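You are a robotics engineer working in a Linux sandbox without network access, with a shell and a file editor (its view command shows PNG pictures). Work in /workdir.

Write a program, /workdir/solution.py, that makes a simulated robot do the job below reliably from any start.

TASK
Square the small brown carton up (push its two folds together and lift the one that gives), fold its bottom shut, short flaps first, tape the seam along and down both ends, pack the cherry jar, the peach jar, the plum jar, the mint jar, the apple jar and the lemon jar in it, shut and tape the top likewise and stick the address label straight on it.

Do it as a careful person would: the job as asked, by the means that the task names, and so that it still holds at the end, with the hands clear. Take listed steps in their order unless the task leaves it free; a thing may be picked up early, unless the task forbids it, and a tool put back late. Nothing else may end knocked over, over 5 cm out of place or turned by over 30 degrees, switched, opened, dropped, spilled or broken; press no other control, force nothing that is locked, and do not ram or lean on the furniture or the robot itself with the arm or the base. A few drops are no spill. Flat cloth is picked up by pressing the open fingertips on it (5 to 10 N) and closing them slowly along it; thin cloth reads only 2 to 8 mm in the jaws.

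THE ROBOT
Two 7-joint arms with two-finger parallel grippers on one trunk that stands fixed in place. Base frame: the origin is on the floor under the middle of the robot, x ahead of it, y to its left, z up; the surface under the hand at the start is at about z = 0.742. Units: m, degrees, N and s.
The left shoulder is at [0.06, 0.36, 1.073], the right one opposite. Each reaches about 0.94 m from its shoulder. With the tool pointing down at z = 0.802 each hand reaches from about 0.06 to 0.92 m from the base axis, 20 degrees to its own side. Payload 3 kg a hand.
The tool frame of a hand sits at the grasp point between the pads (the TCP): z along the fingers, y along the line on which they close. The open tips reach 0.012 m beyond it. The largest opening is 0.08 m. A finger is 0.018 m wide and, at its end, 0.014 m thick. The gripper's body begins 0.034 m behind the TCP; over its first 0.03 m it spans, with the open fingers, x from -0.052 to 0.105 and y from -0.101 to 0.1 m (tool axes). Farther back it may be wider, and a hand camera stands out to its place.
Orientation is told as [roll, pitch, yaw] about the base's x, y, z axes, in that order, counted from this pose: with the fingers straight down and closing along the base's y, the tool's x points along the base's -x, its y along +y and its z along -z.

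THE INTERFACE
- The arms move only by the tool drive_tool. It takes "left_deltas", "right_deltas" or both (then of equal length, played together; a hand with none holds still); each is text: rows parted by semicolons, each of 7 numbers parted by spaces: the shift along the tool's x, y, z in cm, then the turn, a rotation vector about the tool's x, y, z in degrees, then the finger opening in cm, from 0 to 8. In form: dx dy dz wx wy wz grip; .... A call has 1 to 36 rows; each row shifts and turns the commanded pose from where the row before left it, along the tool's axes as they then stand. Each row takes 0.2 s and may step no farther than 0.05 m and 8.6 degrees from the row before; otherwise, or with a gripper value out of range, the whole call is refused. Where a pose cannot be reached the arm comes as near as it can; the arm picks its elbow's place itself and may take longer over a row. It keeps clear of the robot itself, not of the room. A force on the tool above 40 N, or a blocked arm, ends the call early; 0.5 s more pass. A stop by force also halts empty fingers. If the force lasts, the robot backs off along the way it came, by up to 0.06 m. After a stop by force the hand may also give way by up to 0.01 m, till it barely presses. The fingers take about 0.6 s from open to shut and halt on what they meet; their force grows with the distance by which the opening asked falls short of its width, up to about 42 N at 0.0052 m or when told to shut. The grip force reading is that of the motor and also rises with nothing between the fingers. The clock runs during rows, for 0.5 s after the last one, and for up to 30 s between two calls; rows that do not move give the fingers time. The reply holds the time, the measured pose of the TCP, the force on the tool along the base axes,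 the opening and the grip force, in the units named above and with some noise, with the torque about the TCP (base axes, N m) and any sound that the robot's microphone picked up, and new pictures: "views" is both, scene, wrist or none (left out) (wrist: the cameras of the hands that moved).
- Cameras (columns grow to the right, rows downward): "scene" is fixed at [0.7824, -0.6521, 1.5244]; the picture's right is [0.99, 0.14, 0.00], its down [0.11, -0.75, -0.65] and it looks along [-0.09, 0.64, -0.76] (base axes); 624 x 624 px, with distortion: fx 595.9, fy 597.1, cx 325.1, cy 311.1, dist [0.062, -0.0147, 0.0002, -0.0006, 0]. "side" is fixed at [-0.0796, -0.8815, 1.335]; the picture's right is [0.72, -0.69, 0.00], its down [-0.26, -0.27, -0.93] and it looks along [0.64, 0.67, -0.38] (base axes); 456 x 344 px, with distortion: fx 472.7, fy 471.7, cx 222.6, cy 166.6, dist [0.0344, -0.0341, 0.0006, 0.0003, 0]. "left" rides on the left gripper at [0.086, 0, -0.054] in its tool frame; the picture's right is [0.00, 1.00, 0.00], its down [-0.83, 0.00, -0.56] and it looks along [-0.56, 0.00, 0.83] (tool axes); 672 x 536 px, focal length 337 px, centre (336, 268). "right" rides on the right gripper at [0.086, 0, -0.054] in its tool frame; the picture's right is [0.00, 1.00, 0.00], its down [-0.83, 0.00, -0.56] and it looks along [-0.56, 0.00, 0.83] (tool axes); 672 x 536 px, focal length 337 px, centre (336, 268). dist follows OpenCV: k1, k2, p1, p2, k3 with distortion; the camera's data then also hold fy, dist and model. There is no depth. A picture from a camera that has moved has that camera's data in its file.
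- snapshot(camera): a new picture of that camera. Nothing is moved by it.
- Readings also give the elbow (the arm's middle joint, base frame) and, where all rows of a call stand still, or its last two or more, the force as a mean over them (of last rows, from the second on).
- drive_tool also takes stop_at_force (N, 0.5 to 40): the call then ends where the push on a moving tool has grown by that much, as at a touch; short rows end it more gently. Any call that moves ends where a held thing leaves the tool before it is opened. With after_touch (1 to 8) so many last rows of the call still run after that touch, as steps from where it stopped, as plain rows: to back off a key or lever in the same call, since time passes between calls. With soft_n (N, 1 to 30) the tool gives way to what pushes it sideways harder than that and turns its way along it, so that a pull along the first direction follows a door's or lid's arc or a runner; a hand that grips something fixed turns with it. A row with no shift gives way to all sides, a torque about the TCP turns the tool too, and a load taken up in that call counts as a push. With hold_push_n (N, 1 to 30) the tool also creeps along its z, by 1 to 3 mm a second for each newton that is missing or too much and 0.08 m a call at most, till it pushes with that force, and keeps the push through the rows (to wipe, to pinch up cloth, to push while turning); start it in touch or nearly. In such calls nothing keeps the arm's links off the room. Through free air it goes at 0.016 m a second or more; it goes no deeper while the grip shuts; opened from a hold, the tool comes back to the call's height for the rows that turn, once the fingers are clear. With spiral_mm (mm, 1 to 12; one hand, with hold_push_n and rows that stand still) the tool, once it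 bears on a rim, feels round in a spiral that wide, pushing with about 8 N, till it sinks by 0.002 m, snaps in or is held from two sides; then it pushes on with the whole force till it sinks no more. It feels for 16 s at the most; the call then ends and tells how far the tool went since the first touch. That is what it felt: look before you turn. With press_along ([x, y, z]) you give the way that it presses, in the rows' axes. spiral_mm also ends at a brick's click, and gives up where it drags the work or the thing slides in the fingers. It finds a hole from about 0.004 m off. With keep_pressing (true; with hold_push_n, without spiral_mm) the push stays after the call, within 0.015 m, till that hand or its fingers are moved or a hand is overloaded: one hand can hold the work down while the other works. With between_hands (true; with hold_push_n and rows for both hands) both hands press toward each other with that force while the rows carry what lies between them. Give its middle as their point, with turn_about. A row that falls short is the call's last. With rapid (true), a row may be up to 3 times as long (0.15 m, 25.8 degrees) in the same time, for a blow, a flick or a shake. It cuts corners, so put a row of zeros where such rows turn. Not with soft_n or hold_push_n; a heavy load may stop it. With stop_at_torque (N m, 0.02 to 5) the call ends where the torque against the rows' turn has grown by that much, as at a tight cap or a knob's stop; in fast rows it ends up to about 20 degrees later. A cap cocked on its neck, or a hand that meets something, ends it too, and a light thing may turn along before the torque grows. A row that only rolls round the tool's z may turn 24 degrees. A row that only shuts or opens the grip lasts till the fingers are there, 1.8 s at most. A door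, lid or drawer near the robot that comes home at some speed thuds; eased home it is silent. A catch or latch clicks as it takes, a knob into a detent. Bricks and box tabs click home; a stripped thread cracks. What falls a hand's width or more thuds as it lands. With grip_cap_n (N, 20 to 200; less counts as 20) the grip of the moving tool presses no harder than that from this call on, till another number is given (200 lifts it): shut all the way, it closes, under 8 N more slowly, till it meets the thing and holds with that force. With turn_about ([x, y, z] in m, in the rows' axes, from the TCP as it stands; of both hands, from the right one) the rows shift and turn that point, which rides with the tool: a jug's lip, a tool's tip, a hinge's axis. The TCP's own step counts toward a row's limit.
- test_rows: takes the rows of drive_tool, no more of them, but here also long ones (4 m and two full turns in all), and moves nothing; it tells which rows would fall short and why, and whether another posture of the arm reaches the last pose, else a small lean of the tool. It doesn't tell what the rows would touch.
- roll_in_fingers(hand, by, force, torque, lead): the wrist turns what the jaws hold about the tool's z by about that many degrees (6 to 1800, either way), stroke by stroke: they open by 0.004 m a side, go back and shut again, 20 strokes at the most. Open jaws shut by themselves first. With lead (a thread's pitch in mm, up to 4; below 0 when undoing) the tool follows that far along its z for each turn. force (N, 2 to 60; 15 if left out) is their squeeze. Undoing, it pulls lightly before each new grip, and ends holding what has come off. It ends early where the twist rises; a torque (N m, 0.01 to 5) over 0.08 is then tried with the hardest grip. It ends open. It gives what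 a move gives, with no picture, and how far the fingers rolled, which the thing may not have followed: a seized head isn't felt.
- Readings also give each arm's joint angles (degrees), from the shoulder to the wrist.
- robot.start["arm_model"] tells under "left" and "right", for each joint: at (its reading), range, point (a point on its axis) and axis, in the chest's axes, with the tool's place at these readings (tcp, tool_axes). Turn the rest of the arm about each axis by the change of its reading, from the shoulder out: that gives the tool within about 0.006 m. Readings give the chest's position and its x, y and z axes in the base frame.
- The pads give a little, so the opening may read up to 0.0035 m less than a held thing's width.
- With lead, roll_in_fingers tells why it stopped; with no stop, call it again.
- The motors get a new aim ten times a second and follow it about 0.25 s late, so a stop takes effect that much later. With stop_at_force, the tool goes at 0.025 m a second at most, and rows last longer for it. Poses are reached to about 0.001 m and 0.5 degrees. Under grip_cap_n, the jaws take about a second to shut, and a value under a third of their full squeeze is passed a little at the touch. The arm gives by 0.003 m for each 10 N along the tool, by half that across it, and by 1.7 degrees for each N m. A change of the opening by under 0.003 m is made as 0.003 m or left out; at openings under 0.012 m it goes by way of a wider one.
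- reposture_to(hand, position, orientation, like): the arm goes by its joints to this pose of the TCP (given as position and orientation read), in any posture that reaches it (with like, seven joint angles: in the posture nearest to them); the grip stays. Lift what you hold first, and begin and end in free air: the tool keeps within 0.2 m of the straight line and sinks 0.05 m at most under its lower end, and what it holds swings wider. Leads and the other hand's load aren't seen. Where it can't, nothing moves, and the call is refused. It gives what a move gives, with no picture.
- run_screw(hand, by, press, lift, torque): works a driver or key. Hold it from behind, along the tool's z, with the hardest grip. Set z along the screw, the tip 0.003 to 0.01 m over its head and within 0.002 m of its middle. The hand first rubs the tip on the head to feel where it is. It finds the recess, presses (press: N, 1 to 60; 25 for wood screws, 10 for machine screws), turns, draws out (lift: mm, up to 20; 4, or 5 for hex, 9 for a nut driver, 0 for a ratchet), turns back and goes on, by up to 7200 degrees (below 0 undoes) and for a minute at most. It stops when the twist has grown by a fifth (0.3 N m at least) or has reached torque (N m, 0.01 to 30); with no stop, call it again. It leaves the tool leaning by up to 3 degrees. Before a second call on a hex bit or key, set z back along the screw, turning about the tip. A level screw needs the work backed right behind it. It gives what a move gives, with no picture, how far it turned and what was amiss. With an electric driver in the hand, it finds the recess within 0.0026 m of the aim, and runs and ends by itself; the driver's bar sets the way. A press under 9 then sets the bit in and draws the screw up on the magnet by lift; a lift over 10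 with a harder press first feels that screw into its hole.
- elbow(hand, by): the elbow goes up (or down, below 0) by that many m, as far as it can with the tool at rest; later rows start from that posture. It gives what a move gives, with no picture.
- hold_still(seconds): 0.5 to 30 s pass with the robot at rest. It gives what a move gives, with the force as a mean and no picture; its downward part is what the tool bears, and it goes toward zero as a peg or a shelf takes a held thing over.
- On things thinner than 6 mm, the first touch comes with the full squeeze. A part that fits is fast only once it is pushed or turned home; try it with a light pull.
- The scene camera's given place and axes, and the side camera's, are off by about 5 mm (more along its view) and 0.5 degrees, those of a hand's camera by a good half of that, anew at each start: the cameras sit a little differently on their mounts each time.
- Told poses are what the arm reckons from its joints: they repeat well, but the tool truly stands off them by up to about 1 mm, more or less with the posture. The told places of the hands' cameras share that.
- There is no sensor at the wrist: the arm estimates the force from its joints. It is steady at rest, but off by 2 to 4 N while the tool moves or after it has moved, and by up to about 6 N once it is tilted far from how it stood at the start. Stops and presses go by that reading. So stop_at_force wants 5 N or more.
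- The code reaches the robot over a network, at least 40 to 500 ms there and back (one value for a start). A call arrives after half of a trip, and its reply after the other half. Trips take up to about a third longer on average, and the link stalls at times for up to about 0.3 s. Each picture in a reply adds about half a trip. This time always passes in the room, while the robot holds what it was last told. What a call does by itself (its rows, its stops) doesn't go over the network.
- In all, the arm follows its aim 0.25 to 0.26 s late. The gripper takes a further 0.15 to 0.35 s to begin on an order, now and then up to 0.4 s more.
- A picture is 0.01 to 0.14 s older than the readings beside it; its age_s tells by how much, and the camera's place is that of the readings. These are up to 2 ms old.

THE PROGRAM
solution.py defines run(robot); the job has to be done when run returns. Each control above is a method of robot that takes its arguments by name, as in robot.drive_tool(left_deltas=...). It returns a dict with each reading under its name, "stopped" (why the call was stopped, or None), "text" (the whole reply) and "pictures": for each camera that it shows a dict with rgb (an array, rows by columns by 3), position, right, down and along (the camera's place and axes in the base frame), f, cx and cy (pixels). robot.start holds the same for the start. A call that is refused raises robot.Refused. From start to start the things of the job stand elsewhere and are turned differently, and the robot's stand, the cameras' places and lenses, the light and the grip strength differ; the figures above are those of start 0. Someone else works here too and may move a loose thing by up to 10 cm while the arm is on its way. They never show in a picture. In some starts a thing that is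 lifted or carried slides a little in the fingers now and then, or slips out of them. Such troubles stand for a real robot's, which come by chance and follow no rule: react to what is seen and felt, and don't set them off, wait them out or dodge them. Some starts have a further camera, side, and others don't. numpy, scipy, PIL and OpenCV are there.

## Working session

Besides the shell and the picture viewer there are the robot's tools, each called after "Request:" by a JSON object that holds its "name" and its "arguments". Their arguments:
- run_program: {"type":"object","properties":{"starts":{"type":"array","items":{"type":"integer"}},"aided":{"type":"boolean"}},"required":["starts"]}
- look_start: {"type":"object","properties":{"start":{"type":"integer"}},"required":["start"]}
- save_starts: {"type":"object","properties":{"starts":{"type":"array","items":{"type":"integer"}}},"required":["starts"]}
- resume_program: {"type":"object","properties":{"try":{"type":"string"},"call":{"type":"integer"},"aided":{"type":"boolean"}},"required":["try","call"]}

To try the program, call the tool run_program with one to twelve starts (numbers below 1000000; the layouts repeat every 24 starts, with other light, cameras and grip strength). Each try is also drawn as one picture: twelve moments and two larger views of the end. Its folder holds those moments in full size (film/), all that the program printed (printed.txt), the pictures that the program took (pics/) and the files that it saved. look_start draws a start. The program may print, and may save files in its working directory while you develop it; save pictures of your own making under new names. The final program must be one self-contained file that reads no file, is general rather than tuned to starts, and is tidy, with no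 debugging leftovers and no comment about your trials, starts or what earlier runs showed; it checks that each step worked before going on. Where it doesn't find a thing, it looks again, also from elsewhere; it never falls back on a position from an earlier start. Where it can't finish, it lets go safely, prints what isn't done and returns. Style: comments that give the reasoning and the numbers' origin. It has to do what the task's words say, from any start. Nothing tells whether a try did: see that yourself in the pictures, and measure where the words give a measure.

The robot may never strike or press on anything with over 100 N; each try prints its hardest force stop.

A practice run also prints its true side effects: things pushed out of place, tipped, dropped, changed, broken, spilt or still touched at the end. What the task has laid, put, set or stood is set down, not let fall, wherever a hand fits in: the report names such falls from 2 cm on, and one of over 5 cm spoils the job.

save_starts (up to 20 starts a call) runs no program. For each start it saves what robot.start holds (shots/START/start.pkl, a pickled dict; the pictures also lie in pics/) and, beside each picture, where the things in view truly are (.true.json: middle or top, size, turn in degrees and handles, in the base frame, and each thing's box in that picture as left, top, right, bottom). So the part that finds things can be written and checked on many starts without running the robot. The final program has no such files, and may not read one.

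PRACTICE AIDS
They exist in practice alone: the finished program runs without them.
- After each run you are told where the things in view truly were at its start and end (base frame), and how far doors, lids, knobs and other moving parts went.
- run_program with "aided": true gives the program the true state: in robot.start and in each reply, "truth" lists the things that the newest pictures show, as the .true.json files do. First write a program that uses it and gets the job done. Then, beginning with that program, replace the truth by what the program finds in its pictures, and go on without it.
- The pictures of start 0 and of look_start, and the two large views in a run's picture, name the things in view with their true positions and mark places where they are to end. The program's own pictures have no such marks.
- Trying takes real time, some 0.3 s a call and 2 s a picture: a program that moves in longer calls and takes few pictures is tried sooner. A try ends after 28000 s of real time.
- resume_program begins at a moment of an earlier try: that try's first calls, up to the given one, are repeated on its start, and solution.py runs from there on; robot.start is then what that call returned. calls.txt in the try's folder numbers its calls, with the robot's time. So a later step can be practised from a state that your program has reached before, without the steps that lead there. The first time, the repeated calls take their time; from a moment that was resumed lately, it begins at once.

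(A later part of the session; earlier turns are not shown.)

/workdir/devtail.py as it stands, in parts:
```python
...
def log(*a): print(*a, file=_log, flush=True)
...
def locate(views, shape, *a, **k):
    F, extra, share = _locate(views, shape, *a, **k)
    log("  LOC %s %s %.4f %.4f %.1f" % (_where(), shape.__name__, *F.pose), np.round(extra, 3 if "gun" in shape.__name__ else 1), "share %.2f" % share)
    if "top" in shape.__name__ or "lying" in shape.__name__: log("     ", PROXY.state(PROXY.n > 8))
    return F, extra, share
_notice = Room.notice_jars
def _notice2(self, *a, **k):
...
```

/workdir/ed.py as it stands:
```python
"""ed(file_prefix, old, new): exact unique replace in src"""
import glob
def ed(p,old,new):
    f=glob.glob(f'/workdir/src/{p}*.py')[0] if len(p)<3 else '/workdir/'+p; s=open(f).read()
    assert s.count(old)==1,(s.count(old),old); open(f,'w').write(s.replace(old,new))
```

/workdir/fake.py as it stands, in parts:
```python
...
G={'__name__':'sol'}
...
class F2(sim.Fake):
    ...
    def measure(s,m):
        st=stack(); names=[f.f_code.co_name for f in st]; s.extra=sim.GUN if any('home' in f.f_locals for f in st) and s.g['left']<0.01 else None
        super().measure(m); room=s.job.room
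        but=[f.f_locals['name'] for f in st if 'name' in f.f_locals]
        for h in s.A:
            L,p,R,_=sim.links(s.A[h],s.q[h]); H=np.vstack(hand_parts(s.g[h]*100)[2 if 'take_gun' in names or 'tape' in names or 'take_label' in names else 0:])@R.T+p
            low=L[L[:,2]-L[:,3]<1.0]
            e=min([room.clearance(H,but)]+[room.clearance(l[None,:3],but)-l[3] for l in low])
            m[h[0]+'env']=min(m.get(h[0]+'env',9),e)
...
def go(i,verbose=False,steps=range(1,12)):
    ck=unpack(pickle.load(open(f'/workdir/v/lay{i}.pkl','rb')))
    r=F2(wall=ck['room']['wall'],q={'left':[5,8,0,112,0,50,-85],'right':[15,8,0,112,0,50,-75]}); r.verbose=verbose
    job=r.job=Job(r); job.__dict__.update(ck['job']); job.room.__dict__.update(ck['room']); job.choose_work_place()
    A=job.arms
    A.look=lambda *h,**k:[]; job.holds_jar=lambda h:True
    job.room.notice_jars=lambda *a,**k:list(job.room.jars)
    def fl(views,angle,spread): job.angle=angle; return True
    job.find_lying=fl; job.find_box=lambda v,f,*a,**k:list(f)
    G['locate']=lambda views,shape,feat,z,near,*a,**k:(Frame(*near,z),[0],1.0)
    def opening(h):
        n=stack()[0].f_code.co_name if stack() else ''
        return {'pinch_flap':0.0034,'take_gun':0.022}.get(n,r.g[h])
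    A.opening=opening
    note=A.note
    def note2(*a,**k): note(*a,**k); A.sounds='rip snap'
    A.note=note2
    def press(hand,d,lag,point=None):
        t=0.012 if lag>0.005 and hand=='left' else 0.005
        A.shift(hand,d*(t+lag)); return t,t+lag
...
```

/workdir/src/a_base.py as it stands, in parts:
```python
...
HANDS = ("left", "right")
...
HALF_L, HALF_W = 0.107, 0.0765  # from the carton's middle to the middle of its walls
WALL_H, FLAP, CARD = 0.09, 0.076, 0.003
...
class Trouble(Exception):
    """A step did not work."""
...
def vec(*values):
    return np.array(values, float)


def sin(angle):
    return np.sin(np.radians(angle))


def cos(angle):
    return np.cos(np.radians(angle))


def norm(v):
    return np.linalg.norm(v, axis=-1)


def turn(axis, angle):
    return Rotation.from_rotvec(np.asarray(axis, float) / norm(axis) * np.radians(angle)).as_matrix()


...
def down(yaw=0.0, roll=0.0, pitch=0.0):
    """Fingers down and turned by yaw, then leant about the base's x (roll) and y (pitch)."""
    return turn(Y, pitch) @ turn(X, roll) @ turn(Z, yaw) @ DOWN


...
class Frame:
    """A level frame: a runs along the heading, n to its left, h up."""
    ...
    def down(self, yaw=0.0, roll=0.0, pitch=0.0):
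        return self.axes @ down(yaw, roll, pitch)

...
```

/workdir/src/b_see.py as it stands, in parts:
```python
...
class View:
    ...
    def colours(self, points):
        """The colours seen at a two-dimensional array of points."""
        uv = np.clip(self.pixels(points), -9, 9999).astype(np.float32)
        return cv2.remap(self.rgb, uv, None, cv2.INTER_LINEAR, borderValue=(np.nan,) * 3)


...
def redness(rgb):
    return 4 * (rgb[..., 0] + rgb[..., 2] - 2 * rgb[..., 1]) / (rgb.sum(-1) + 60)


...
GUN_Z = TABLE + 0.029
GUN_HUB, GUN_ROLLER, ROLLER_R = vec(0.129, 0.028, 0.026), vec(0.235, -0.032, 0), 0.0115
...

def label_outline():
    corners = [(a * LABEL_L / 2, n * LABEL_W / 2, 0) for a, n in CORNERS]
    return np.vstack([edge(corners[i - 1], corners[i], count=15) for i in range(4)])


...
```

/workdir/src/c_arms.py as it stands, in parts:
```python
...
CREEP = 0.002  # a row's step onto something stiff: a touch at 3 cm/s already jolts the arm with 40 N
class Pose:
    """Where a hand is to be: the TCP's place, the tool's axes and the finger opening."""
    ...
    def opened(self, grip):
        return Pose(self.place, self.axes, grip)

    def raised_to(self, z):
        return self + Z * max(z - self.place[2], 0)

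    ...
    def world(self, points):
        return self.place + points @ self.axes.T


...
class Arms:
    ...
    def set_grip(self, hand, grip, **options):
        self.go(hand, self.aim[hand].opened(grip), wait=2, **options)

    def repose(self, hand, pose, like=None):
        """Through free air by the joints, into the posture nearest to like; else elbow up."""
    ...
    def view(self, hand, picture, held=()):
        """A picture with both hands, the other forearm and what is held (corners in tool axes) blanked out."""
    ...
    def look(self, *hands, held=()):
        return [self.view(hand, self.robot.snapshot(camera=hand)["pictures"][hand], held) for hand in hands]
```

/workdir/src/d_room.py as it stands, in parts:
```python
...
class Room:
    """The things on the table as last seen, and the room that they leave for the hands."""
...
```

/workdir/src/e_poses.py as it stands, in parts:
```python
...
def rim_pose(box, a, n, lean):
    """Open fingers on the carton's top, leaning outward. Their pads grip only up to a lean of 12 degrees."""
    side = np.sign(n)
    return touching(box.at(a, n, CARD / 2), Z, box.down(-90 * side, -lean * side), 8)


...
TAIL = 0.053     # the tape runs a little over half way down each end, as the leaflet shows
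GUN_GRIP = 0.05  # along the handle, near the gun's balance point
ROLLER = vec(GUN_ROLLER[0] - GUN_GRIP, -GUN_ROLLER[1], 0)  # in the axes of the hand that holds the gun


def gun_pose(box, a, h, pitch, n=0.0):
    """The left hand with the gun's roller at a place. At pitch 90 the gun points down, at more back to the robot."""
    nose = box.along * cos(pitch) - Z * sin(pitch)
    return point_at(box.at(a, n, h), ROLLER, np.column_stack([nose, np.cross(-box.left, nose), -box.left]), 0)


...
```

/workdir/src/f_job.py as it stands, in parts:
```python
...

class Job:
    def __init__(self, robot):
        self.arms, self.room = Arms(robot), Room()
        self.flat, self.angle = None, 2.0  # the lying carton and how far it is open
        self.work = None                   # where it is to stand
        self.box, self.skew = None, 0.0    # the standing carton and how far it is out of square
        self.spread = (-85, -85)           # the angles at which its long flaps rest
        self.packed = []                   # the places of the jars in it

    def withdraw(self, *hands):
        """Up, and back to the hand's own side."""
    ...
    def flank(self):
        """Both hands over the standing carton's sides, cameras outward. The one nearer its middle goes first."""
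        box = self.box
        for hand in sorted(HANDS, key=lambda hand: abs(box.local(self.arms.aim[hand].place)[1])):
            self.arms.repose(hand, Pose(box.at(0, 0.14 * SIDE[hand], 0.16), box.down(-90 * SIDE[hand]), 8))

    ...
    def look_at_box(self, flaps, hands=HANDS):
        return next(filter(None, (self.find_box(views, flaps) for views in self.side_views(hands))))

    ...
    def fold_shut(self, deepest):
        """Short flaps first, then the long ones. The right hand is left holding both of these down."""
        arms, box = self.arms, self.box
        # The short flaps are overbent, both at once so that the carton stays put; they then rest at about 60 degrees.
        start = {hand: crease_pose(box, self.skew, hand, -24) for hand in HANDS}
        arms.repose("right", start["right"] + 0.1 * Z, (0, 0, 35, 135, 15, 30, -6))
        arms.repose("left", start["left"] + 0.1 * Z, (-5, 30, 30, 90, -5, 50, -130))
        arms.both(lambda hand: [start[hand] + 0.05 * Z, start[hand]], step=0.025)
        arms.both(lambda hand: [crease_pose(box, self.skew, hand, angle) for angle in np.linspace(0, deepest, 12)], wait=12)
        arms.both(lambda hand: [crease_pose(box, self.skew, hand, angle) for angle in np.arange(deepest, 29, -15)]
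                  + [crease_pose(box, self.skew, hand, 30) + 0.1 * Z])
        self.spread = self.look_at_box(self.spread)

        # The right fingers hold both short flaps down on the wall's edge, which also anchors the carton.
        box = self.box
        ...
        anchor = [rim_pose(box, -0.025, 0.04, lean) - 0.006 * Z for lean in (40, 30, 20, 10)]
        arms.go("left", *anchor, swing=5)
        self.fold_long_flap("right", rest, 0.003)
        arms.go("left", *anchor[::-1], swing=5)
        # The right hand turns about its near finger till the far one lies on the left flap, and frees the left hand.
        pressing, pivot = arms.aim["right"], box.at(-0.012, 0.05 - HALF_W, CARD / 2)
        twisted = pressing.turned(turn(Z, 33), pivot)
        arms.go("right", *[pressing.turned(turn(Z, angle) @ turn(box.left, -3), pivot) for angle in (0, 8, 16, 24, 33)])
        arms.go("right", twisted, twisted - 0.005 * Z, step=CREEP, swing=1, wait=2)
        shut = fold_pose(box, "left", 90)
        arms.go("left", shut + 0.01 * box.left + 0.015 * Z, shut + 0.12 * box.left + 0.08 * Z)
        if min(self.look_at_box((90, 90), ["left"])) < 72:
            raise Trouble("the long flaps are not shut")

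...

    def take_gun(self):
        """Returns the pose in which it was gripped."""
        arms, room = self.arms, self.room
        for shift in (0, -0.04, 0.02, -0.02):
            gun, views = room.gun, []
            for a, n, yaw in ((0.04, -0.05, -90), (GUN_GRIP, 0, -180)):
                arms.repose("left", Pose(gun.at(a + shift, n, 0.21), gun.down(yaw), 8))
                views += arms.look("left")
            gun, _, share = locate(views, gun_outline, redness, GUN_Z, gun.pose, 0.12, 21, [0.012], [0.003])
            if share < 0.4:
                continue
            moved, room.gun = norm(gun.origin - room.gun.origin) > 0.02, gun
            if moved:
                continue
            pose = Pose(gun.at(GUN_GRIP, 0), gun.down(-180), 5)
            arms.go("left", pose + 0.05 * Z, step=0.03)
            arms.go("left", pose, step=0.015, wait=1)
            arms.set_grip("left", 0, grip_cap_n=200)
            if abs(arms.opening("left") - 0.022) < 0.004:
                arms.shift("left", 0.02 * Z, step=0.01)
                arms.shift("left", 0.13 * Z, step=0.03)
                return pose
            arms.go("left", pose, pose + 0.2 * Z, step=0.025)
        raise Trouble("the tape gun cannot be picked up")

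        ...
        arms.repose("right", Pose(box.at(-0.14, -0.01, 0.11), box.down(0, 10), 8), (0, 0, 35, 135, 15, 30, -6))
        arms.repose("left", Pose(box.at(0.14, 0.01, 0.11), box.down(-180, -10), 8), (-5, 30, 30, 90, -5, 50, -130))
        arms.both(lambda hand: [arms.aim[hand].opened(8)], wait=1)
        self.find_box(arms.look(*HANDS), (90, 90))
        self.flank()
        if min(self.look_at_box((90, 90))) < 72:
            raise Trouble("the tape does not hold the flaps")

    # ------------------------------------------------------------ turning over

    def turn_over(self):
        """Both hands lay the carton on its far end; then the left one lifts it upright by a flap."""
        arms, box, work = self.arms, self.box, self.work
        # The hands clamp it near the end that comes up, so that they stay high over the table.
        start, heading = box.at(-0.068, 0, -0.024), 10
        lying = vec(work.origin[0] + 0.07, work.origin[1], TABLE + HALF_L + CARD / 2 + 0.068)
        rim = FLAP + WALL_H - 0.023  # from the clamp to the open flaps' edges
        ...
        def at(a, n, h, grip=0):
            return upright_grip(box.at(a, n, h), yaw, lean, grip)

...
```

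View /workdir/v/m.png

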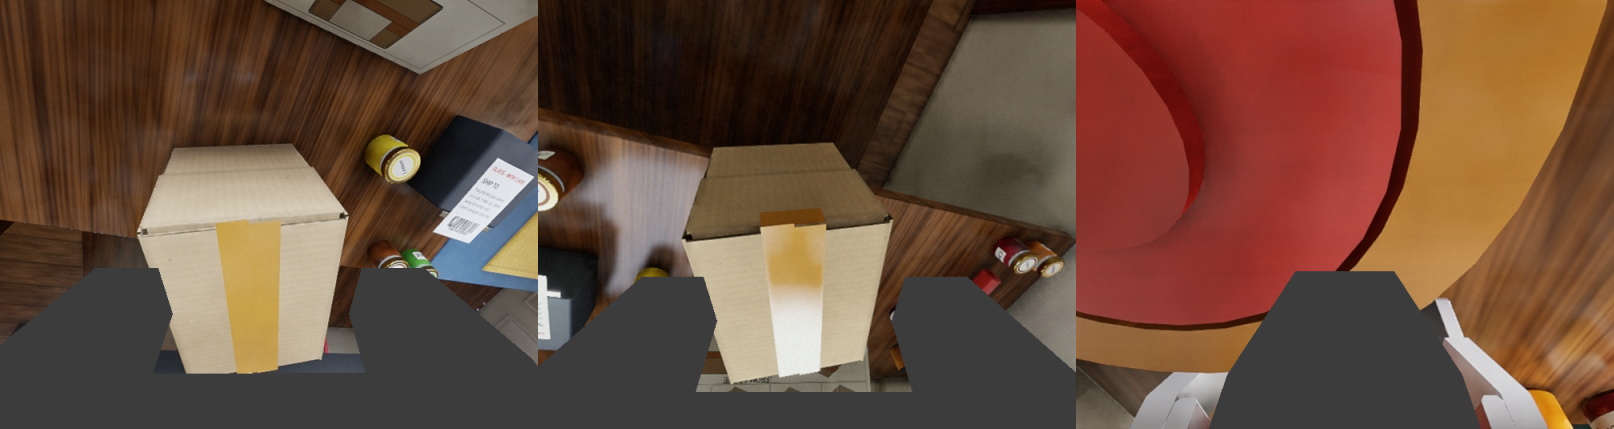

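```bash
cd /workdir && python3 - <<'E'
import re
from ed import ed
s=open('src/f_job.py').read()
a=s.index('    def take_gun(self):'); b=s.index('    # ------------------------------------------------------------ turning over')
new='''    def grip_gun(self):
        """Finds the gun, makes sure from close above that it still lies there, and grips its handle."""
        arms, room = self.arms, self.room

        def find(views):
            gun, _, share = locate(views, gun_outline, redness, GUN_Z, room.gun.pose, 0.12, 21, [0.012], [0.003])
            if share < 0.4:
                return False
            stays, room.gun = norm(gun.origin - room.gun.origin) < 0.015, gun
            return stays

        for shift in (0, -0.04, 0.02, -0.02, 0):
            views = []
            for a, n, yaw in ((0.04, -0.05, -90), (GUN_GRIP, 0, -180)):
                arms.repose("left", Pose(room.gun.at(a + shift, n, 0.21), room.gun.down(yaw), 8))
                views += arms.look("left")
            if not find(views):
                continue
            pose = Pose(room.gun.at(GUN_GRIP, 0), room.gun.down(-180), 5)
            arms.go("left", pose.opened(8) + 0.08 * Z, step=0.03, wait=1)
            if find(arms.look("left")):
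                arms.go("left", pose + 0.05 * Z, pose, step=0.015, wait=1)
                arms.set_grip("left", 0, grip_cap_n=200)
                if abs(arms.opening("left") - GUN_HANDLE) < 0.004:
                    self.gun_home = pose.opened(0)
                    return
            arms.go("left", arms.aim["left"].opened(5), pose + 0.2 * Z, step=0.025)
        raise Trouble("the tape gun cannot be picked up")

    def over_gun(self, tilt):
        """Between the gun's place and the carton, where the wrist has room to turn it."""
        return Pose((0.62, self.box.origin[1] + 0.25, 1.1), turn(Y, tilt) @ self.gun_home.axes, 0)

    def fetch_gun(self):
        """Brings it nose down to the near end. If it has turned in the fingers, it is laid back and taken anew."""
        arms = self.arms
        for _ in range(4):
            self.grip_gun()
            seated = hub_rim(*arms.look("left"))
            arms.shift("left", 0.02 * Z, step=0.01)
            arms.shift("left", 0.15 * Z, step=0.03)
            arms.go("left", self.over_gun(35), gun_pose(self.box, -0.128, 0.06, 90, 0.08))
            if np.median(abs(hub_rim(*arms.look("left")) - seated)) < 30:  # pixels: 2 degrees or 4 mm
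                return
            self.put_gun_back()
        raise Trouble("the tape gun keeps turning in the fingers")

    def put_gun_back(self):
        """It comes down from high up, because its nose may hang low."""
        arms, home = self.arms, self.gun_home
        arms.go("left", arms.aim["left"].raised_to(1.08))
        arms.go("left", self.over_gun(30), home + 0.17 * Z)
        arms.go("left", home + 0.02 * Z, step=0.015)
        arms.go("left", home, step=0.006, wait=2)
        arms.set_grip("left", 5)
        self.gun_home = None
        arms.shift("left", 0.2 * Z)

    def roll(self, *path, **options):
        """Leads the gun's roller through points (a, h, pitch) and returns what was heard."""
        self.arms.sounds = ""
        self.arms.go("left", *[gun_pose(self.box, *point) for point in path], **options)
        return self.arms.sounds

    def pin_carton(self):
        """The right hand holds it by the top of its wall, beside the seam, with about 20 N."""
        arms, hold = self.arms, rim_pose(self.box, 0, -0.068, 38)
        arms.go("right", arms.aim["right"] + 0.02 * Z, hold + 0.025 * Z, hold + 0.006 * Z, step=0.02, wait=1)
        arms.go("right", hold - 0.0075 * Z, step=CREEP, wait=2)

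    def lay_strip(self):
        """Up the near wall, along the seam and down the far wall, where the blade cuts the tape.

        Tape that sticks is heard to rip off the roll, once in about 4 cm. It needs 4 to 5 N at the roller,
        and not much more pries the fingers open; so the gun is tipped toward each wall, for a shorter lever.
        """
        arms, box, roll = self.arms, self.box, self.roll
        touch = HALF_L + CARD / 2 + ROLLER_R
        for lag in (0.0054, 0.006, 0.0066, 0.0072):
            roll((-touch - 0.02, 0.03, 90), (-touch - 0.02, -TAIL, 70))
            roll((-touch - 0.012, -TAIL, 70), step=0.004, wait=2)
            arms.sounds = ""
            near, aim = np.subtract(arms.press("left", box.along, lag, ROLLER), touch + 0.012)
            heard = arms.sounds + roll((aim, -0.011, 70), step=0.006, wait=1)
            # Under load the roller locks on the edge, so it is eased round it.
            heard += roll((near + 0.003, 0.001, 76), (near + 0.005, 0.009, 84), (near + 0.011, 0.015, 92),
                          (near + 0.021, 0.018, 100), step=0.008, swing=4, wait=2)
            if "rip" in heard:
                break
        else:
            raise Trouble("the tape does not take")
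        top = 0.018 - arms.press("left", -Z, 0.003, ROLLER)[1]
        roll((near + 0.044, top, 100), step=0.008, wait=1)
        self.pin_carton()  # the tape now holds the flaps
        # The gun tips back on the way: below 135 degrees its blade would meet the far wall first.
        far, tipped = near + 2 * touch, 144
        if "rip" not in roll((0, top, 104), (0.046, top, 118), (far - 0.029, top, tipped), step=0.012, swing=5):
            raise Trouble("the tape does not run")
        roll((far - 0.016, top - 0.001, tipped), (far - 0.004, top, tipped), (far + 0.005, 0.004, tipped), step=0.005)
        for lag in (0.004, 0.0047, 0.0054):
            roll((far + 0.007, arms.sounds and -0.014 or -0.014, tipped), step=0.005, wait=2)
            aim = far + 0.007 - arms.press("left", -box.along, lag, ROLLER)[1]
            if "rip" in roll((aim, -TAIL - 0.002, tipped), step=0.006, wait=2):
                break
            roll((far + 0.007, -TAIL, tipped), step=0.005)
        else:
            raise Trouble("the tape does not stick to the far end")
        for pitch, back in ((138, 0), (134, 0), (130, 0.001), (126, 0.003), (122, 0.005), (118, 0.006), (114, 0.007)):
            if "snap" in roll((aim + back, -TAIL - 0.002, pitch), swing=2, wait=2):
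                break
        else:
            raise Trouble("the tape is not cut")
        roll((aim + 0.014, -TAIL, pitch), (aim + 0.016, 0.04, 115), step=0.02)
        roll((0.05, 0.08, 90, 0.1))

    def taped(self):
        """Looks at both ends, and tells whether tape covers the seam and runs down each of them."""
        arms, box = self.arms, self.box
        arms.shift("right", 0.1 * Z)
        self.flank()
        if min(self.look_at_box((90, 90))) < 72:
            raise Trouble("the tape does not hold the flaps")
        box = self.box
        arms.repose("right", Pose(box.at(-0.14, -0.01, 0.11), box.down(0, 10), 8), NEAR_END)
        arms.repose("left", Pose(box.at(0.14, 0.01, 0.11), box.down(-180, -10), 8), FAR_END)
        far, near = arms.look(*HANDS)
        self.flank()
        seam, end = [(a, CARD / 2) for a in np.linspace(-0.1, 0.1, 11)], HALF_L + CARD / 2
        depths = (-0.01, -0.018, -0.026, -0.034)  # the other strip's tails may reach up to here
        found = [tape_contrast([far, near], box, seam), tape_contrast([near], box, [(-end, h) for h in depths]),
                 tape_contrast([far], box, [(end, h) for h in depths])]
        return all((contrasts > 0.1).mean() > 0.7 for contrasts in found)  # tape gives 0.3, bare card 0

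    def tape(self):
        for again in (False, True):
            if again:
                self.arms.go("right", rim_pose(self.box, 0, -0.068, 38) + 0.08 * Z)
                self.pin_carton()
            self.fetch_gun()
            self.lay_strip()
            self.put_gun_back()
            if self.taped():
                return
        raise Trouble("the tape does not cover the seam and both ends")

'''
new=new.replace('arms.sounds and -0.014 or -0.014','-0.012')
open('src/f_job.py','w').write(s[:a]+new+s[b:])
ed('f','''        self.packed = []                   # the places of the jars in it
''','''        self.packed = []                   # the places of the jars in it
        self.gun_home = None               # where the tape gun was gripped, while it is held
''')
ed('f','''        arms.repose("right", start["right"] + 0.1 * Z, (0, 0, 35, 135, 15, 30, -6))
        arms.repose("left", start["left"] + 0.1 * Z, (-5, 30, 30, 90, -5, 50, -130))''','''        arms.repose("right", start["right"] + 0.1 * Z, NEAR_END)
        arms.repose("left", start["left"] + 0.1 * Z, FAR_END)''')
ed('f','''

class Job:''','''# Postures with the right hand at the carton's near end and the left one at its far end, the elbows apart.
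NEAR_END, FAR_END = (0, 0, 35, 135, 15, 30, -6), (-5, 30, 30, 90, -5, 50, -130)


class Job:''')
ed('f','twisted - 0.005 * Z, step=CREEP','twisted - 0.0065 * Z, step=CREEP')
ed('e','''GUN_GRIP = 0.05  # along the handle, near the gun's balance point
''','''GUN_GRIP = 0.05  # along the handle, near the gun's balance point
GUN_HANDLE = 0.022
''')
ed('b','''def label_outline():''','''def hub_rim(view):
    """How far the held gun's red hub reaches along a fan of rays in the picture. It is 3 cm from the camera."""
    angles, lengths = np.arange(-10, 40, 6), np.arange(0, 620, 2)
    rays = (0, 140) + lengths[:, None] * np.column_stack([cos(angles), sin(angles)])[:, None]
    red = redness(cv2.remap(view.rgb, rays.astype(np.float32), None, cv2.INTER_LINEAR))
    return lengths[(red < 0).argmax(1)]  # the yellow tape begins there


def tape_contrast(views, box, places):
    """How much more amber than the card beside it the carton's middle line is at places (a, h)."""
    ns = vec(-0.046, -0.04, 0.04, 0.046, -0.012, -0.004, 0.004, 0.012)
    points = box.world(np.array([[(a, n, h) for n in ns] for a, h in places]))
    rgb = np.array([view.colours(points) for view in views])
    amber = (rgb[..., 0] - rgb[..., 2]) / (rgb[..., 0] + rgb[..., 2] + 20)
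    return np.nanmax(np.nanmean(amber[..., 4:], 2) - np.nanmean(amber[..., :4], 2), 0)  # one view is free of glare


def label_outline():''')
s=open('devtail.py').read()
s=s.replace('''_notice = Room.notice_jars''','''_hub, _tc = hub_rim, tape_contrast
def hub_rim(v): r = _hub(v); log("  HUB", r); return r
def tape_contrast(*a): r = _tc(*a); log("  TAPE", np.round(r * 100)); return r
_notice = Room.notice_jars''')
open('devtail.py','w').write(s)
s=open('fake.py').read()
s=s.replace("any('home' in f.f_locals for f in st) and s.g['left']<0.01","s.job.gun_home").replace("'take_gun' in names or ","").replace("'take_gun':0.022","'grip_gun':0.022")
s=s.replace("    G['locate']=lambda views,shape,feat,z,near,*a,**k:(Frame(*near,z),[0],1.0)","    G['locate']=lambda views,shape,feat,z,near,r,s,extra=(),*a,**k:(Frame(*near,z),list(extra),1.0); G['hub_rim']=lambda *v:np.zeros(3); G['tape_contrast']=lambda *v:np.ones(3)")
s=s.replace("A.look=lambda *h,**k:[]","A.look=lambda *h,**k:list(h)")
open('fake.py','w').write(s)
E
python3 fake.py -v 14 s5 | cut -c1-150
```

```text
LAYOUT 14 work [ 0.612  0.06  20.   ] flat [ 0.648  0.123 10.023] wall 0.686 gun [ 0.699  0.489 -4.017] label [ 0.744 -0.229 -4.787]
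   grip lemon (28, 0.004) yaw -10 free 0.0053
   parked ch 0.61,0.36>0.59,0.50 pe 0.70,0.36>0.59,0.57 mi 0.68,-0.12>0.59,-0.27 le 0.89,-0.17>0.76,-0.10
  stand_bottom_up:1185 lr arms 6 l[32,-1,-6,139,39,43,14] r[22,43,4,71,20,81,-4]
  grip_gun:1281 l REPOST arms 113 wall 144 lenv 144 renv 111 l[-6,28,0,93,0,59,-100]
  grip_gun:1281 l REPOST arms 242 wall 99 lenv 98 renv 111 l[-10,31,0,87,0,61,-194]
  grip_gun:1286 l arms 220 wall 99 lenv 86 renv 111 l[-10,42,0,90,0,48,-194]
  grip_gun:1288 l arms 201 wall 99 lenv 5 renv 111 l[-10,50,0,88,0,41,-194]
  grip_gun:1289 l arms 201 wall 99 lenv 5 renv 111 l[-10,50,0,88,0,41,-194]
  fetch_gun:1306 l arms 202 wall 99 lenv 15 renv 111 l[-10,48,0,89,0,43,-194]
  fetch_gun:1307 l arms 210 wall 99 lenv 55 renv 111 l[-10,34,0,89,0,57,-194]
  fetch_gun:1308 l arms 71 wall 124 lenv 123 renv 111 l[7,-31,15,158,122,64,-133]
  roll:1328 l arms 85 wall 236 lenv 301 renv 111 l[10,-8,29,157,146,67,-181]
  roll:1328 l arms 104 wall 259 lenv 299 renv 111 l[10,-7,29,157,145,67,-181]
  lay_strip:1349 l arms 89 wall 262 lenv 296 renv 111 l[8,-5,28,155,142,67,-180]
  roll:1328 l arms 76 wall 255 lenv 298 renv 111 l[9,-13,27,155,142,63,-173]
  roll:1328 l arms 44 wall 251 lenv 318 renv 111 l[5,-7,19,142,126,62,-133]
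  lay_strip:1358 l arms 43 wall 251 lenv 331 renv 111 l[5,-6,19,142,126,62,-134]
  roll:1328 l arms 28 wall 250 lenv 331 renv 111 l[4,-4,18,139,123,63,-133]
  pin_carton:1334 r arms 19 wall 250 lenv 332 renv 104 r[-19,45,52,101,6,46,-92]
  pin_carton:1335 r arms 30 wall 250 lenv 332 renv 93 r[-19,46,51,101,6,45,-92]
  roll:1328 l arms 24 wall 220 lenv 115 renv 93 l[-2,40,10,85,100,66,-75]
  roll:1328 l arms 37 wall 219 lenv 85 renv 93 l[-2,47,9,75,98,67,-71]
  roll:1328 l arms 55 wall 219 lenv 75 renv 93 l[-2,49,9,75,98,67,-72]
  lay_strip:1368 l arms 53 wall 219 lenv 82 renv 93 l[-2,47,9,77,99,67,-73]
  roll:1328 l arms 50 wall 218 lenv 59 renv 93 l[-2,51,9,76,99,67,-76]
  roll:1328 l arms 47 wall 218 lenv 65 renv 93 l[-2,47,9,81,100,67,-83]
  roll:1328 l arms 47 wall 219 lenv 67 renv 93 l[-1,28,10,94,102,65,-101]
  roll:1328 l arms 64 wall 221 lenv 222 renv 93 l[-5,-7,9,134,106,72,-130]
  put_gun_back:1317 l arms 124 wall 225 lenv 276 renv 93 l[-5,-7,9,134,106,72,-130]
  put_gun_back:1318 l arms 140 wall 99 lenv 98 renv 93 l[-12,34,2,89,-1,57,-194]
  put_gun_back:1319 l arms 323 wall 99 lenv 25 renv 93 l[-11,48,1,89,-1,43,-194]
  put_gun_back:1320 l arms 320 wall 99 lenv 6 renv 93 l[-11,50,1,88,-1,42,-194]
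  put_gun_back:1321 l arms 320 wall 99 lenv 6 renv 93 l[-11,50,1,88,-1,42,-194]
  put_gun_back:1323 l arms 326 wall 99 lenv 46 renv 93 l[-12,32,2,88,-1,60,-194]
  taped:1385 r arms 338 wall 99 lenv 98 renv 121 r[-22,38,56,98,9,54,-89]
  flank:860 r REPOST arms 333 wall 99 lenv 98 renv 171 r[26,21,0,90,0,69,-84]
  flank:860 l REPOST arms 102 wall 99 lenv 98 renv 274 l[18,-2,0,122,0,61,-52]
  side_views:953 lr arms 85 wall 245 lenv 342 renv 272 l[19,-1,0,122,0,59,-51] r[26,21,0,91,0,67,-83]
  taped:1390 r REPOST arms 37 wall 245 lenv 342 renv 256 r[3,4,36,123,9,50,13]
  taped:1391 l REPOST arms 37 wall 242 lenv 194 renv 256 l[-4,33,29,85,-9,59,-137]
  flank:860 r REPOST arms 46 wall 242 lenv 194 renv 256 r[26,21,0,90,0,69,-84]
  flank:860 l REPOST arms 45 wall 241 lenv 194 renv 274 l[18,-2,0,122,0,61,-52]
```

```bash
cd /workdir && wc -l src/* && cat src/a_base.py
```

```text
   98 src/a_base.py
  347 src/b_see.py
  184 src/c_arms.py
   82 src/d_room.py
  113 src/e_poses.py
  765 src/f_job.py
 1589 total
"""Squares up a flat carton, tapes it, packs six jars in it, shuts it and labels it.

Units are metres and degrees, finger openings in moves are in cm. All is found with the two hand
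cameras; contact is felt as lag, the distance by which a compliant arm stays behind its aim.
"""
import warnings
from contextlib import suppress
from itertools import product

import cv2
import numpy as np
from scipy.optimize import least_squares, linear_sum_assignment
from scipy.spatial.transform import Rotation

warnings.filterwarnings("ignore")  # gimbal lock of level hands, means over hidden pixels

X, Y, Z = np.eye(3)
HANDS = ("left", "right")
SIDE = {"left": 1, "right": -1}
TABLE = 0.742  # height of the work surface, from the robot's description
TIP = 0.012    # the fingertips reach this far beyond the TCP

# Sizes of the things, as they measure in the pictures.
HALF_L, HALF_W = 0.107, 0.0765  # from the carton's middle to the middle of its walls
WALL_H, FLAP, CARD = 0.09, 0.076, 0.003
JAR_R, JAR_H = 0.023, 0.056
LID_RING = 0.0146               # radius of the coloured ring on a lid
LABEL_L, LABEL_W = 0.114, 0.076
LABEL_Z = TABLE + 0.075         # the label lies on top of its feeder


class Trouble(Exception):
    """A step did not work."""


class Slipped(Trouble):
    """A held thing left the fingers."""


def other(hand):
    return HANDS[hand == "left"]


def vec(*values):
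    return np.array(values, float)


def sin(angle):
    return np.sin(np.radians(angle))


def cos(angle):
    return np.cos(np.radians(angle))


def norm(v):
    return np.linalg.norm(v, axis=-1)


def turn(axis, angle):
    return Rotation.from_rotvec(np.asarray(axis, float) / norm(axis) * np.radians(angle)).as_matrix()


DOWN = np.diag([-1.0, 1.0, -1.0])  # the tool's axes at orientation [0, 0, 0]


def down(yaw=0.0, roll=0.0, pitch=0.0):
    """Fingers down and turned by yaw, then leant about the base's x (roll) and y (pitch)."""
    return turn(Y, pitch) @ turn(X, roll) @ turn(Z, yaw) @ DOWN


def box_corners(xs, ys, zs):
    return np.array([(x, y, z) for x in xs for y in ys for z in zs], float)


class Frame:
    """A level frame: a runs along the heading, n to its left, h up."""

    def __init__(self, x, y, heading, z):
        self.origin, self.heading = vec(x, y, z), heading
        self.axes = turn(Z, heading)
        self.along, self.left = self.axes[:, 0], self.axes[:, 1]

    def at(self, a, n, h=0.0):
        return self.origin + self.axes @ vec(a, n, h)

    def world(self, points):
        return self.origin + points @ self.axes.T

    def local(self, points):
        return (points - self.origin) @ self.axes

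    def down(self, yaw=0.0, roll=0.0, pitch=0.0):
        return self.axes @ down(yaw, roll, pitch)

    @property
    def pose(self):
        return vec(*self.origin[:2], self.heading)
```

```bash
cd /workdir && cat src/c_arms.py
```

```text
# ---------------------------------------------------------------- moving

SHOULDER = {"left": vec(0.06, 0.36, 1.073), "right": vec(0.06, -0.36, 1.073)}
CREEP = 0.002  # a row's step onto something stiff: a touch at 3 cm/s already jolts the arm with 40 N


class Pose:
    """Where a hand is to be: the TCP's place, the tool's axes and the finger opening."""

    def __init__(self, place, axes, grip):
        self.place, self.axes, self.grip = np.array(place, float), axes, grip

    def __add__(self, shift):
        return Pose(self.place + shift, self.axes, self.grip)

    def __sub__(self, shift):
        return self + -shift

    def opened(self, grip):
        return Pose(self.place, self.axes, grip)

    def raised_to(self, z):
        return self + Z * max(z - self.place[2], 0)

    def turned(self, rotation, pivot):
        return Pose(pivot + rotation @ (self.place - pivot), rotation @ self.axes, self.grip)

    def world(self, points):
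        return self.place + points @ self.axes.T


def point_at(place, point, axes, grip):
    """The pose that brings a point which rides with the tool to a place."""
    return Pose(place - axes @ point, axes, grip)


def touching(place, normal, axes, grip):
    """The pose in which the fingertips' nearest corners just touch a plane at a place."""
    half = grip / 200
    corners = box_corners((-0.009, 0.009), (-half - 0.014, -half, half, half + 0.014), (TIP,)) @ axes.T
    heights = corners @ normal
    nearest = np.average(corners, 0, np.exp((heights.min() - heights) / 0.002))
    return Pose(place - nearest - normal * (heights.min() - nearest @ normal), axes, grip)


def hand_parts(grip):
    """The hand as convex parts in tool axes, from the robot's description and its pictures."""
    xs, half = (-0.009, 0.009), grip / 200
    finger = np.vstack([box_corners(xs, (half, half + 0.014), (TIP, 0)),
                        box_corners(xs, (half, half + 0.013, half + 0.026), (-0.02, -0.034))])
    boxes = [((-0.031, 0.031), (-0.05, 0.05), (-0.1, -0.034)), ((-0.022, 0.022), (-0.101, 0.101), (-0.1, -0.034)),
             ((-0.052, -0.028), (-0.016, 0.016), (-0.077, -0.04)),   # a lump opposite the camera
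             ((0.079, 0.105), (-0.013, 0.013), (-0.075, -0.049)),    # the camera
             ((0.03, 0.08), (-0.01, 0.01), (-0.085, -0.07)),         # its bracket
             ((-0.045, 0.045), (-0.045, 0.045), (-0.25, -0.1))]      # the wrist
    return [finger, finger * (1, -1, 1)] + [
        box_corners(*(np.linspace(low, high, int((high - low) / 0.02) + 2) for low, high in box)) for box in boxes]


def spare_reach(hand, pose):
    """By the arm's model the wrist lies 0.21 m behind the TCP and 0.088 m aside, up to 0.719 m from the shoulder."""
    way = (pose.world(-0.21 * Z) - SHOULDER[hand]) @ pose.axes
    return 0.719 - np.hypot(way[2], norm(way[:2]) - 0.088)


def bearing(hand, place):
    away = place - SHOULDER[hand]
    return np.degrees(np.arctan2(away[1], away[0]))


def yaw_of(hand, pose):
    """The yaw of a hand that points about down, within the turn that its last joint allows (-209 to 119)."""
    yaw, middle = np.degrees(np.arctan2(-pose.axes[0, 1], pose.axes[1, 1])), bearing(hand, pose.place) - 45 * SIDE[hand]
    return middle + (yaw - middle + 180) % 360 - 180


class Arms:
    """Drives the hands through poses. Rows chain from the aim, not from the reading, so a push is kept up."""

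    def __init__(self, robot):
        self.robot, self.reply = robot, robot.start
        self.aim = {hand: self.reading(hand) for hand in HANDS}
        self.mounts = {hand: np.zeros(6) for hand in HANDS}
        self.sounds = ""

    def reading(self, hand):
        axes = Rotation.from_euler("xyz", self.reply[hand + "_orientation"], degrees=True).as_matrix() @ DOWN
        return Pose(self.reply[hand + "_position"], axes, min(100 * self.opening(hand), 8))

    def opening(self, hand):
        return max(self.reply[hand + "_opening"], 0)

    def lag(self, hand, point=np.zeros(3)):
        """How far a point of the tool stays from its aim: about 0.5 mm for each newton."""
        return self.reading(hand).world(point) - self.aim[hand].world(point)

    def note(self, reply, hands, expected_stop=False):
        self.reply = reply
        self.sounds += " ".join(line for line in reply["text"].split("\n") if "heard" in line)
        failed = reply["stopped"] or next((line for line in reply["text"].split("\n") if "short by" in line), None)
        for hand in hands if failed else ():
            self.aim[hand] = self.reading(hand).opened(self.aim[hand].grip)
        if failed and not (expected_stop and reply["stopped"]):
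            raise (Slipped if "left the tool" in failed else Trouble)(failed)

    def go(self, hand, *poses, **options):
        self.together({hand: poses}, **options)

    def both(self, poses_of, **options):
        self.together({hand: poses_of(hand) for hand in HANDS}, **options)

    def together(self, ways, step=0.04, swing=8.0, wait=0, **options):
        """Straight from pose to pose, at most step and swing a row, then wait rows at rest."""
        stops = {hand: [self.aim[hand]] for hand in ways}
        for goals in zip(*ways.values()):
            legs = [(hand, stops[hand][-1], goal) for hand, goal in zip(ways, goals)]
            turns = [Rotation.from_matrix(start.axes.T @ goal.axes) for _, start, goal in legs]
            count = max(1, *(norm(goal.place - start.place) / step for _, start, goal in legs),
                        *(np.degrees(rotation.magnitude()) / swing for rotation in turns))
            for share in np.linspace(0, 1, int(np.ceil(count - 1e-6)) + 1)[1:]:
                for (hand, start, goal), rotation in zip(legs, turns):
                    axes = start.axes @ Rotation.from_rotvec(rotation.as_rotvec() * share).as_matrix()
                    stops[hand].append(Pose(start.place + (goal.place - start.place) * share, axes, goal.grip))
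        stops = {hand: poses + poses[-1:] * wait for hand, poses in stops.items()}
        for first in range(0, len(next(iter(stops.values()))) - 1, 36):
            rows = {}
            for hand, poses in stops.items():
                part = poses[first:first + 37]
                rows[hand + "_deltas"] = "; ".join(map(self.row, part, part[1:]))
                self.aim[hand] = part[-1]
            self.note(self.robot.drive_tool(**rows, **options), ways, "stop_at_force" in options)
            if self.reply["stopped"]:
                break

    @staticmethod
    def row(start, goal):
        rotation = Rotation.from_matrix(start.axes.T @ goal.axes).as_rotvec(degrees=True)
        return " ".join(f"{value:.4f}" for value in (*100 * (goal.place - start.place) @ start.axes, *rotation, goal.grip))

    def shift(self, hand, by, **options):
        self.go(hand, self.aim[hand] + by, **options)

    def press(self, hand, direction, lag, point=np.zeros(3)):
        """Moves on till a point of the tool lags by that much. Returns the way to the touch and the aim's whole way."""
        free, gone, behind, touches = self.lag(hand, point), 0, 0, []
        while behind < lag - 0.0004 and len(touches) < 4:  # what gives way to four pushes would only slide off
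            if gone > 0.03:
                raise Trouble("nothing is felt where the carton should be")
            gone += lag - behind
            self.shift(hand, direction * (lag - behind), step=CREEP, wait=2)
            behind = (free - self.lag(hand, point)) @ direction
            touches += [gone - behind] * int(behind > 0.0018)  # less may be the joints' friction
        return touches[0], gone

    def set_grip(self, hand, grip, **options):
        self.go(hand, self.aim[hand].opened(grip), wait=2, **options)

    def repose(self, hand, pose, like=None):
        """Through free air by the joints, into the posture nearest to like; else elbow up."""
        if like is None:
            heading = -SIDE[hand] * bearing(hand, pose.place)
            like = (heading, 15, 0, 115, 0, 52, heading + SIDE[hand] * yaw_of(hand, pose))
        orientation = Rotation.from_matrix(pose.axes @ DOWN).as_euler("xyz", degrees=True)
        self.note(self.robot.reposture_to(hand=hand, position=pose.place.tolist(), orientation=orientation.tolist(),
                                          like=[float(angle) for angle in like]), [hand])
        self.aim[hand] = pose.opened(self.aim[hand].grip)

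    def view(self, hand, picture, held=()):
        """A picture with both hands, the other forearm and what is held (corners in tool axes) blanked out."""
        margin = box_corners(*[(-0.004, 0.004)] * 3)
        hiding = [self.reading(hand).world(part) for part in held]
        for each in HANDS:
            pose = self.reading(each)
            parts = hand_parts(pose.grip)[:5 if each == hand else None]  # the rest lies behind its own camera
            hiding += [pose.world((part[:, None] + margin).reshape(-1, 3)) for part in parts]
            if each != hand:
                joints = (pose.world(-0.21 * Z), self.reply[each + "_elbow"])
                hiding.append(np.vstack([joint + box_corners(*[(-0.07, 0.07)] * 3) for joint in joints]))
        return View(hand, picture, hiding, self.mounts[hand])

    def look(self, *hands, held=()):
        return [self.view(hand, self.robot.snapshot(camera=hand)["pictures"][hand], held) for hand in hands]
```

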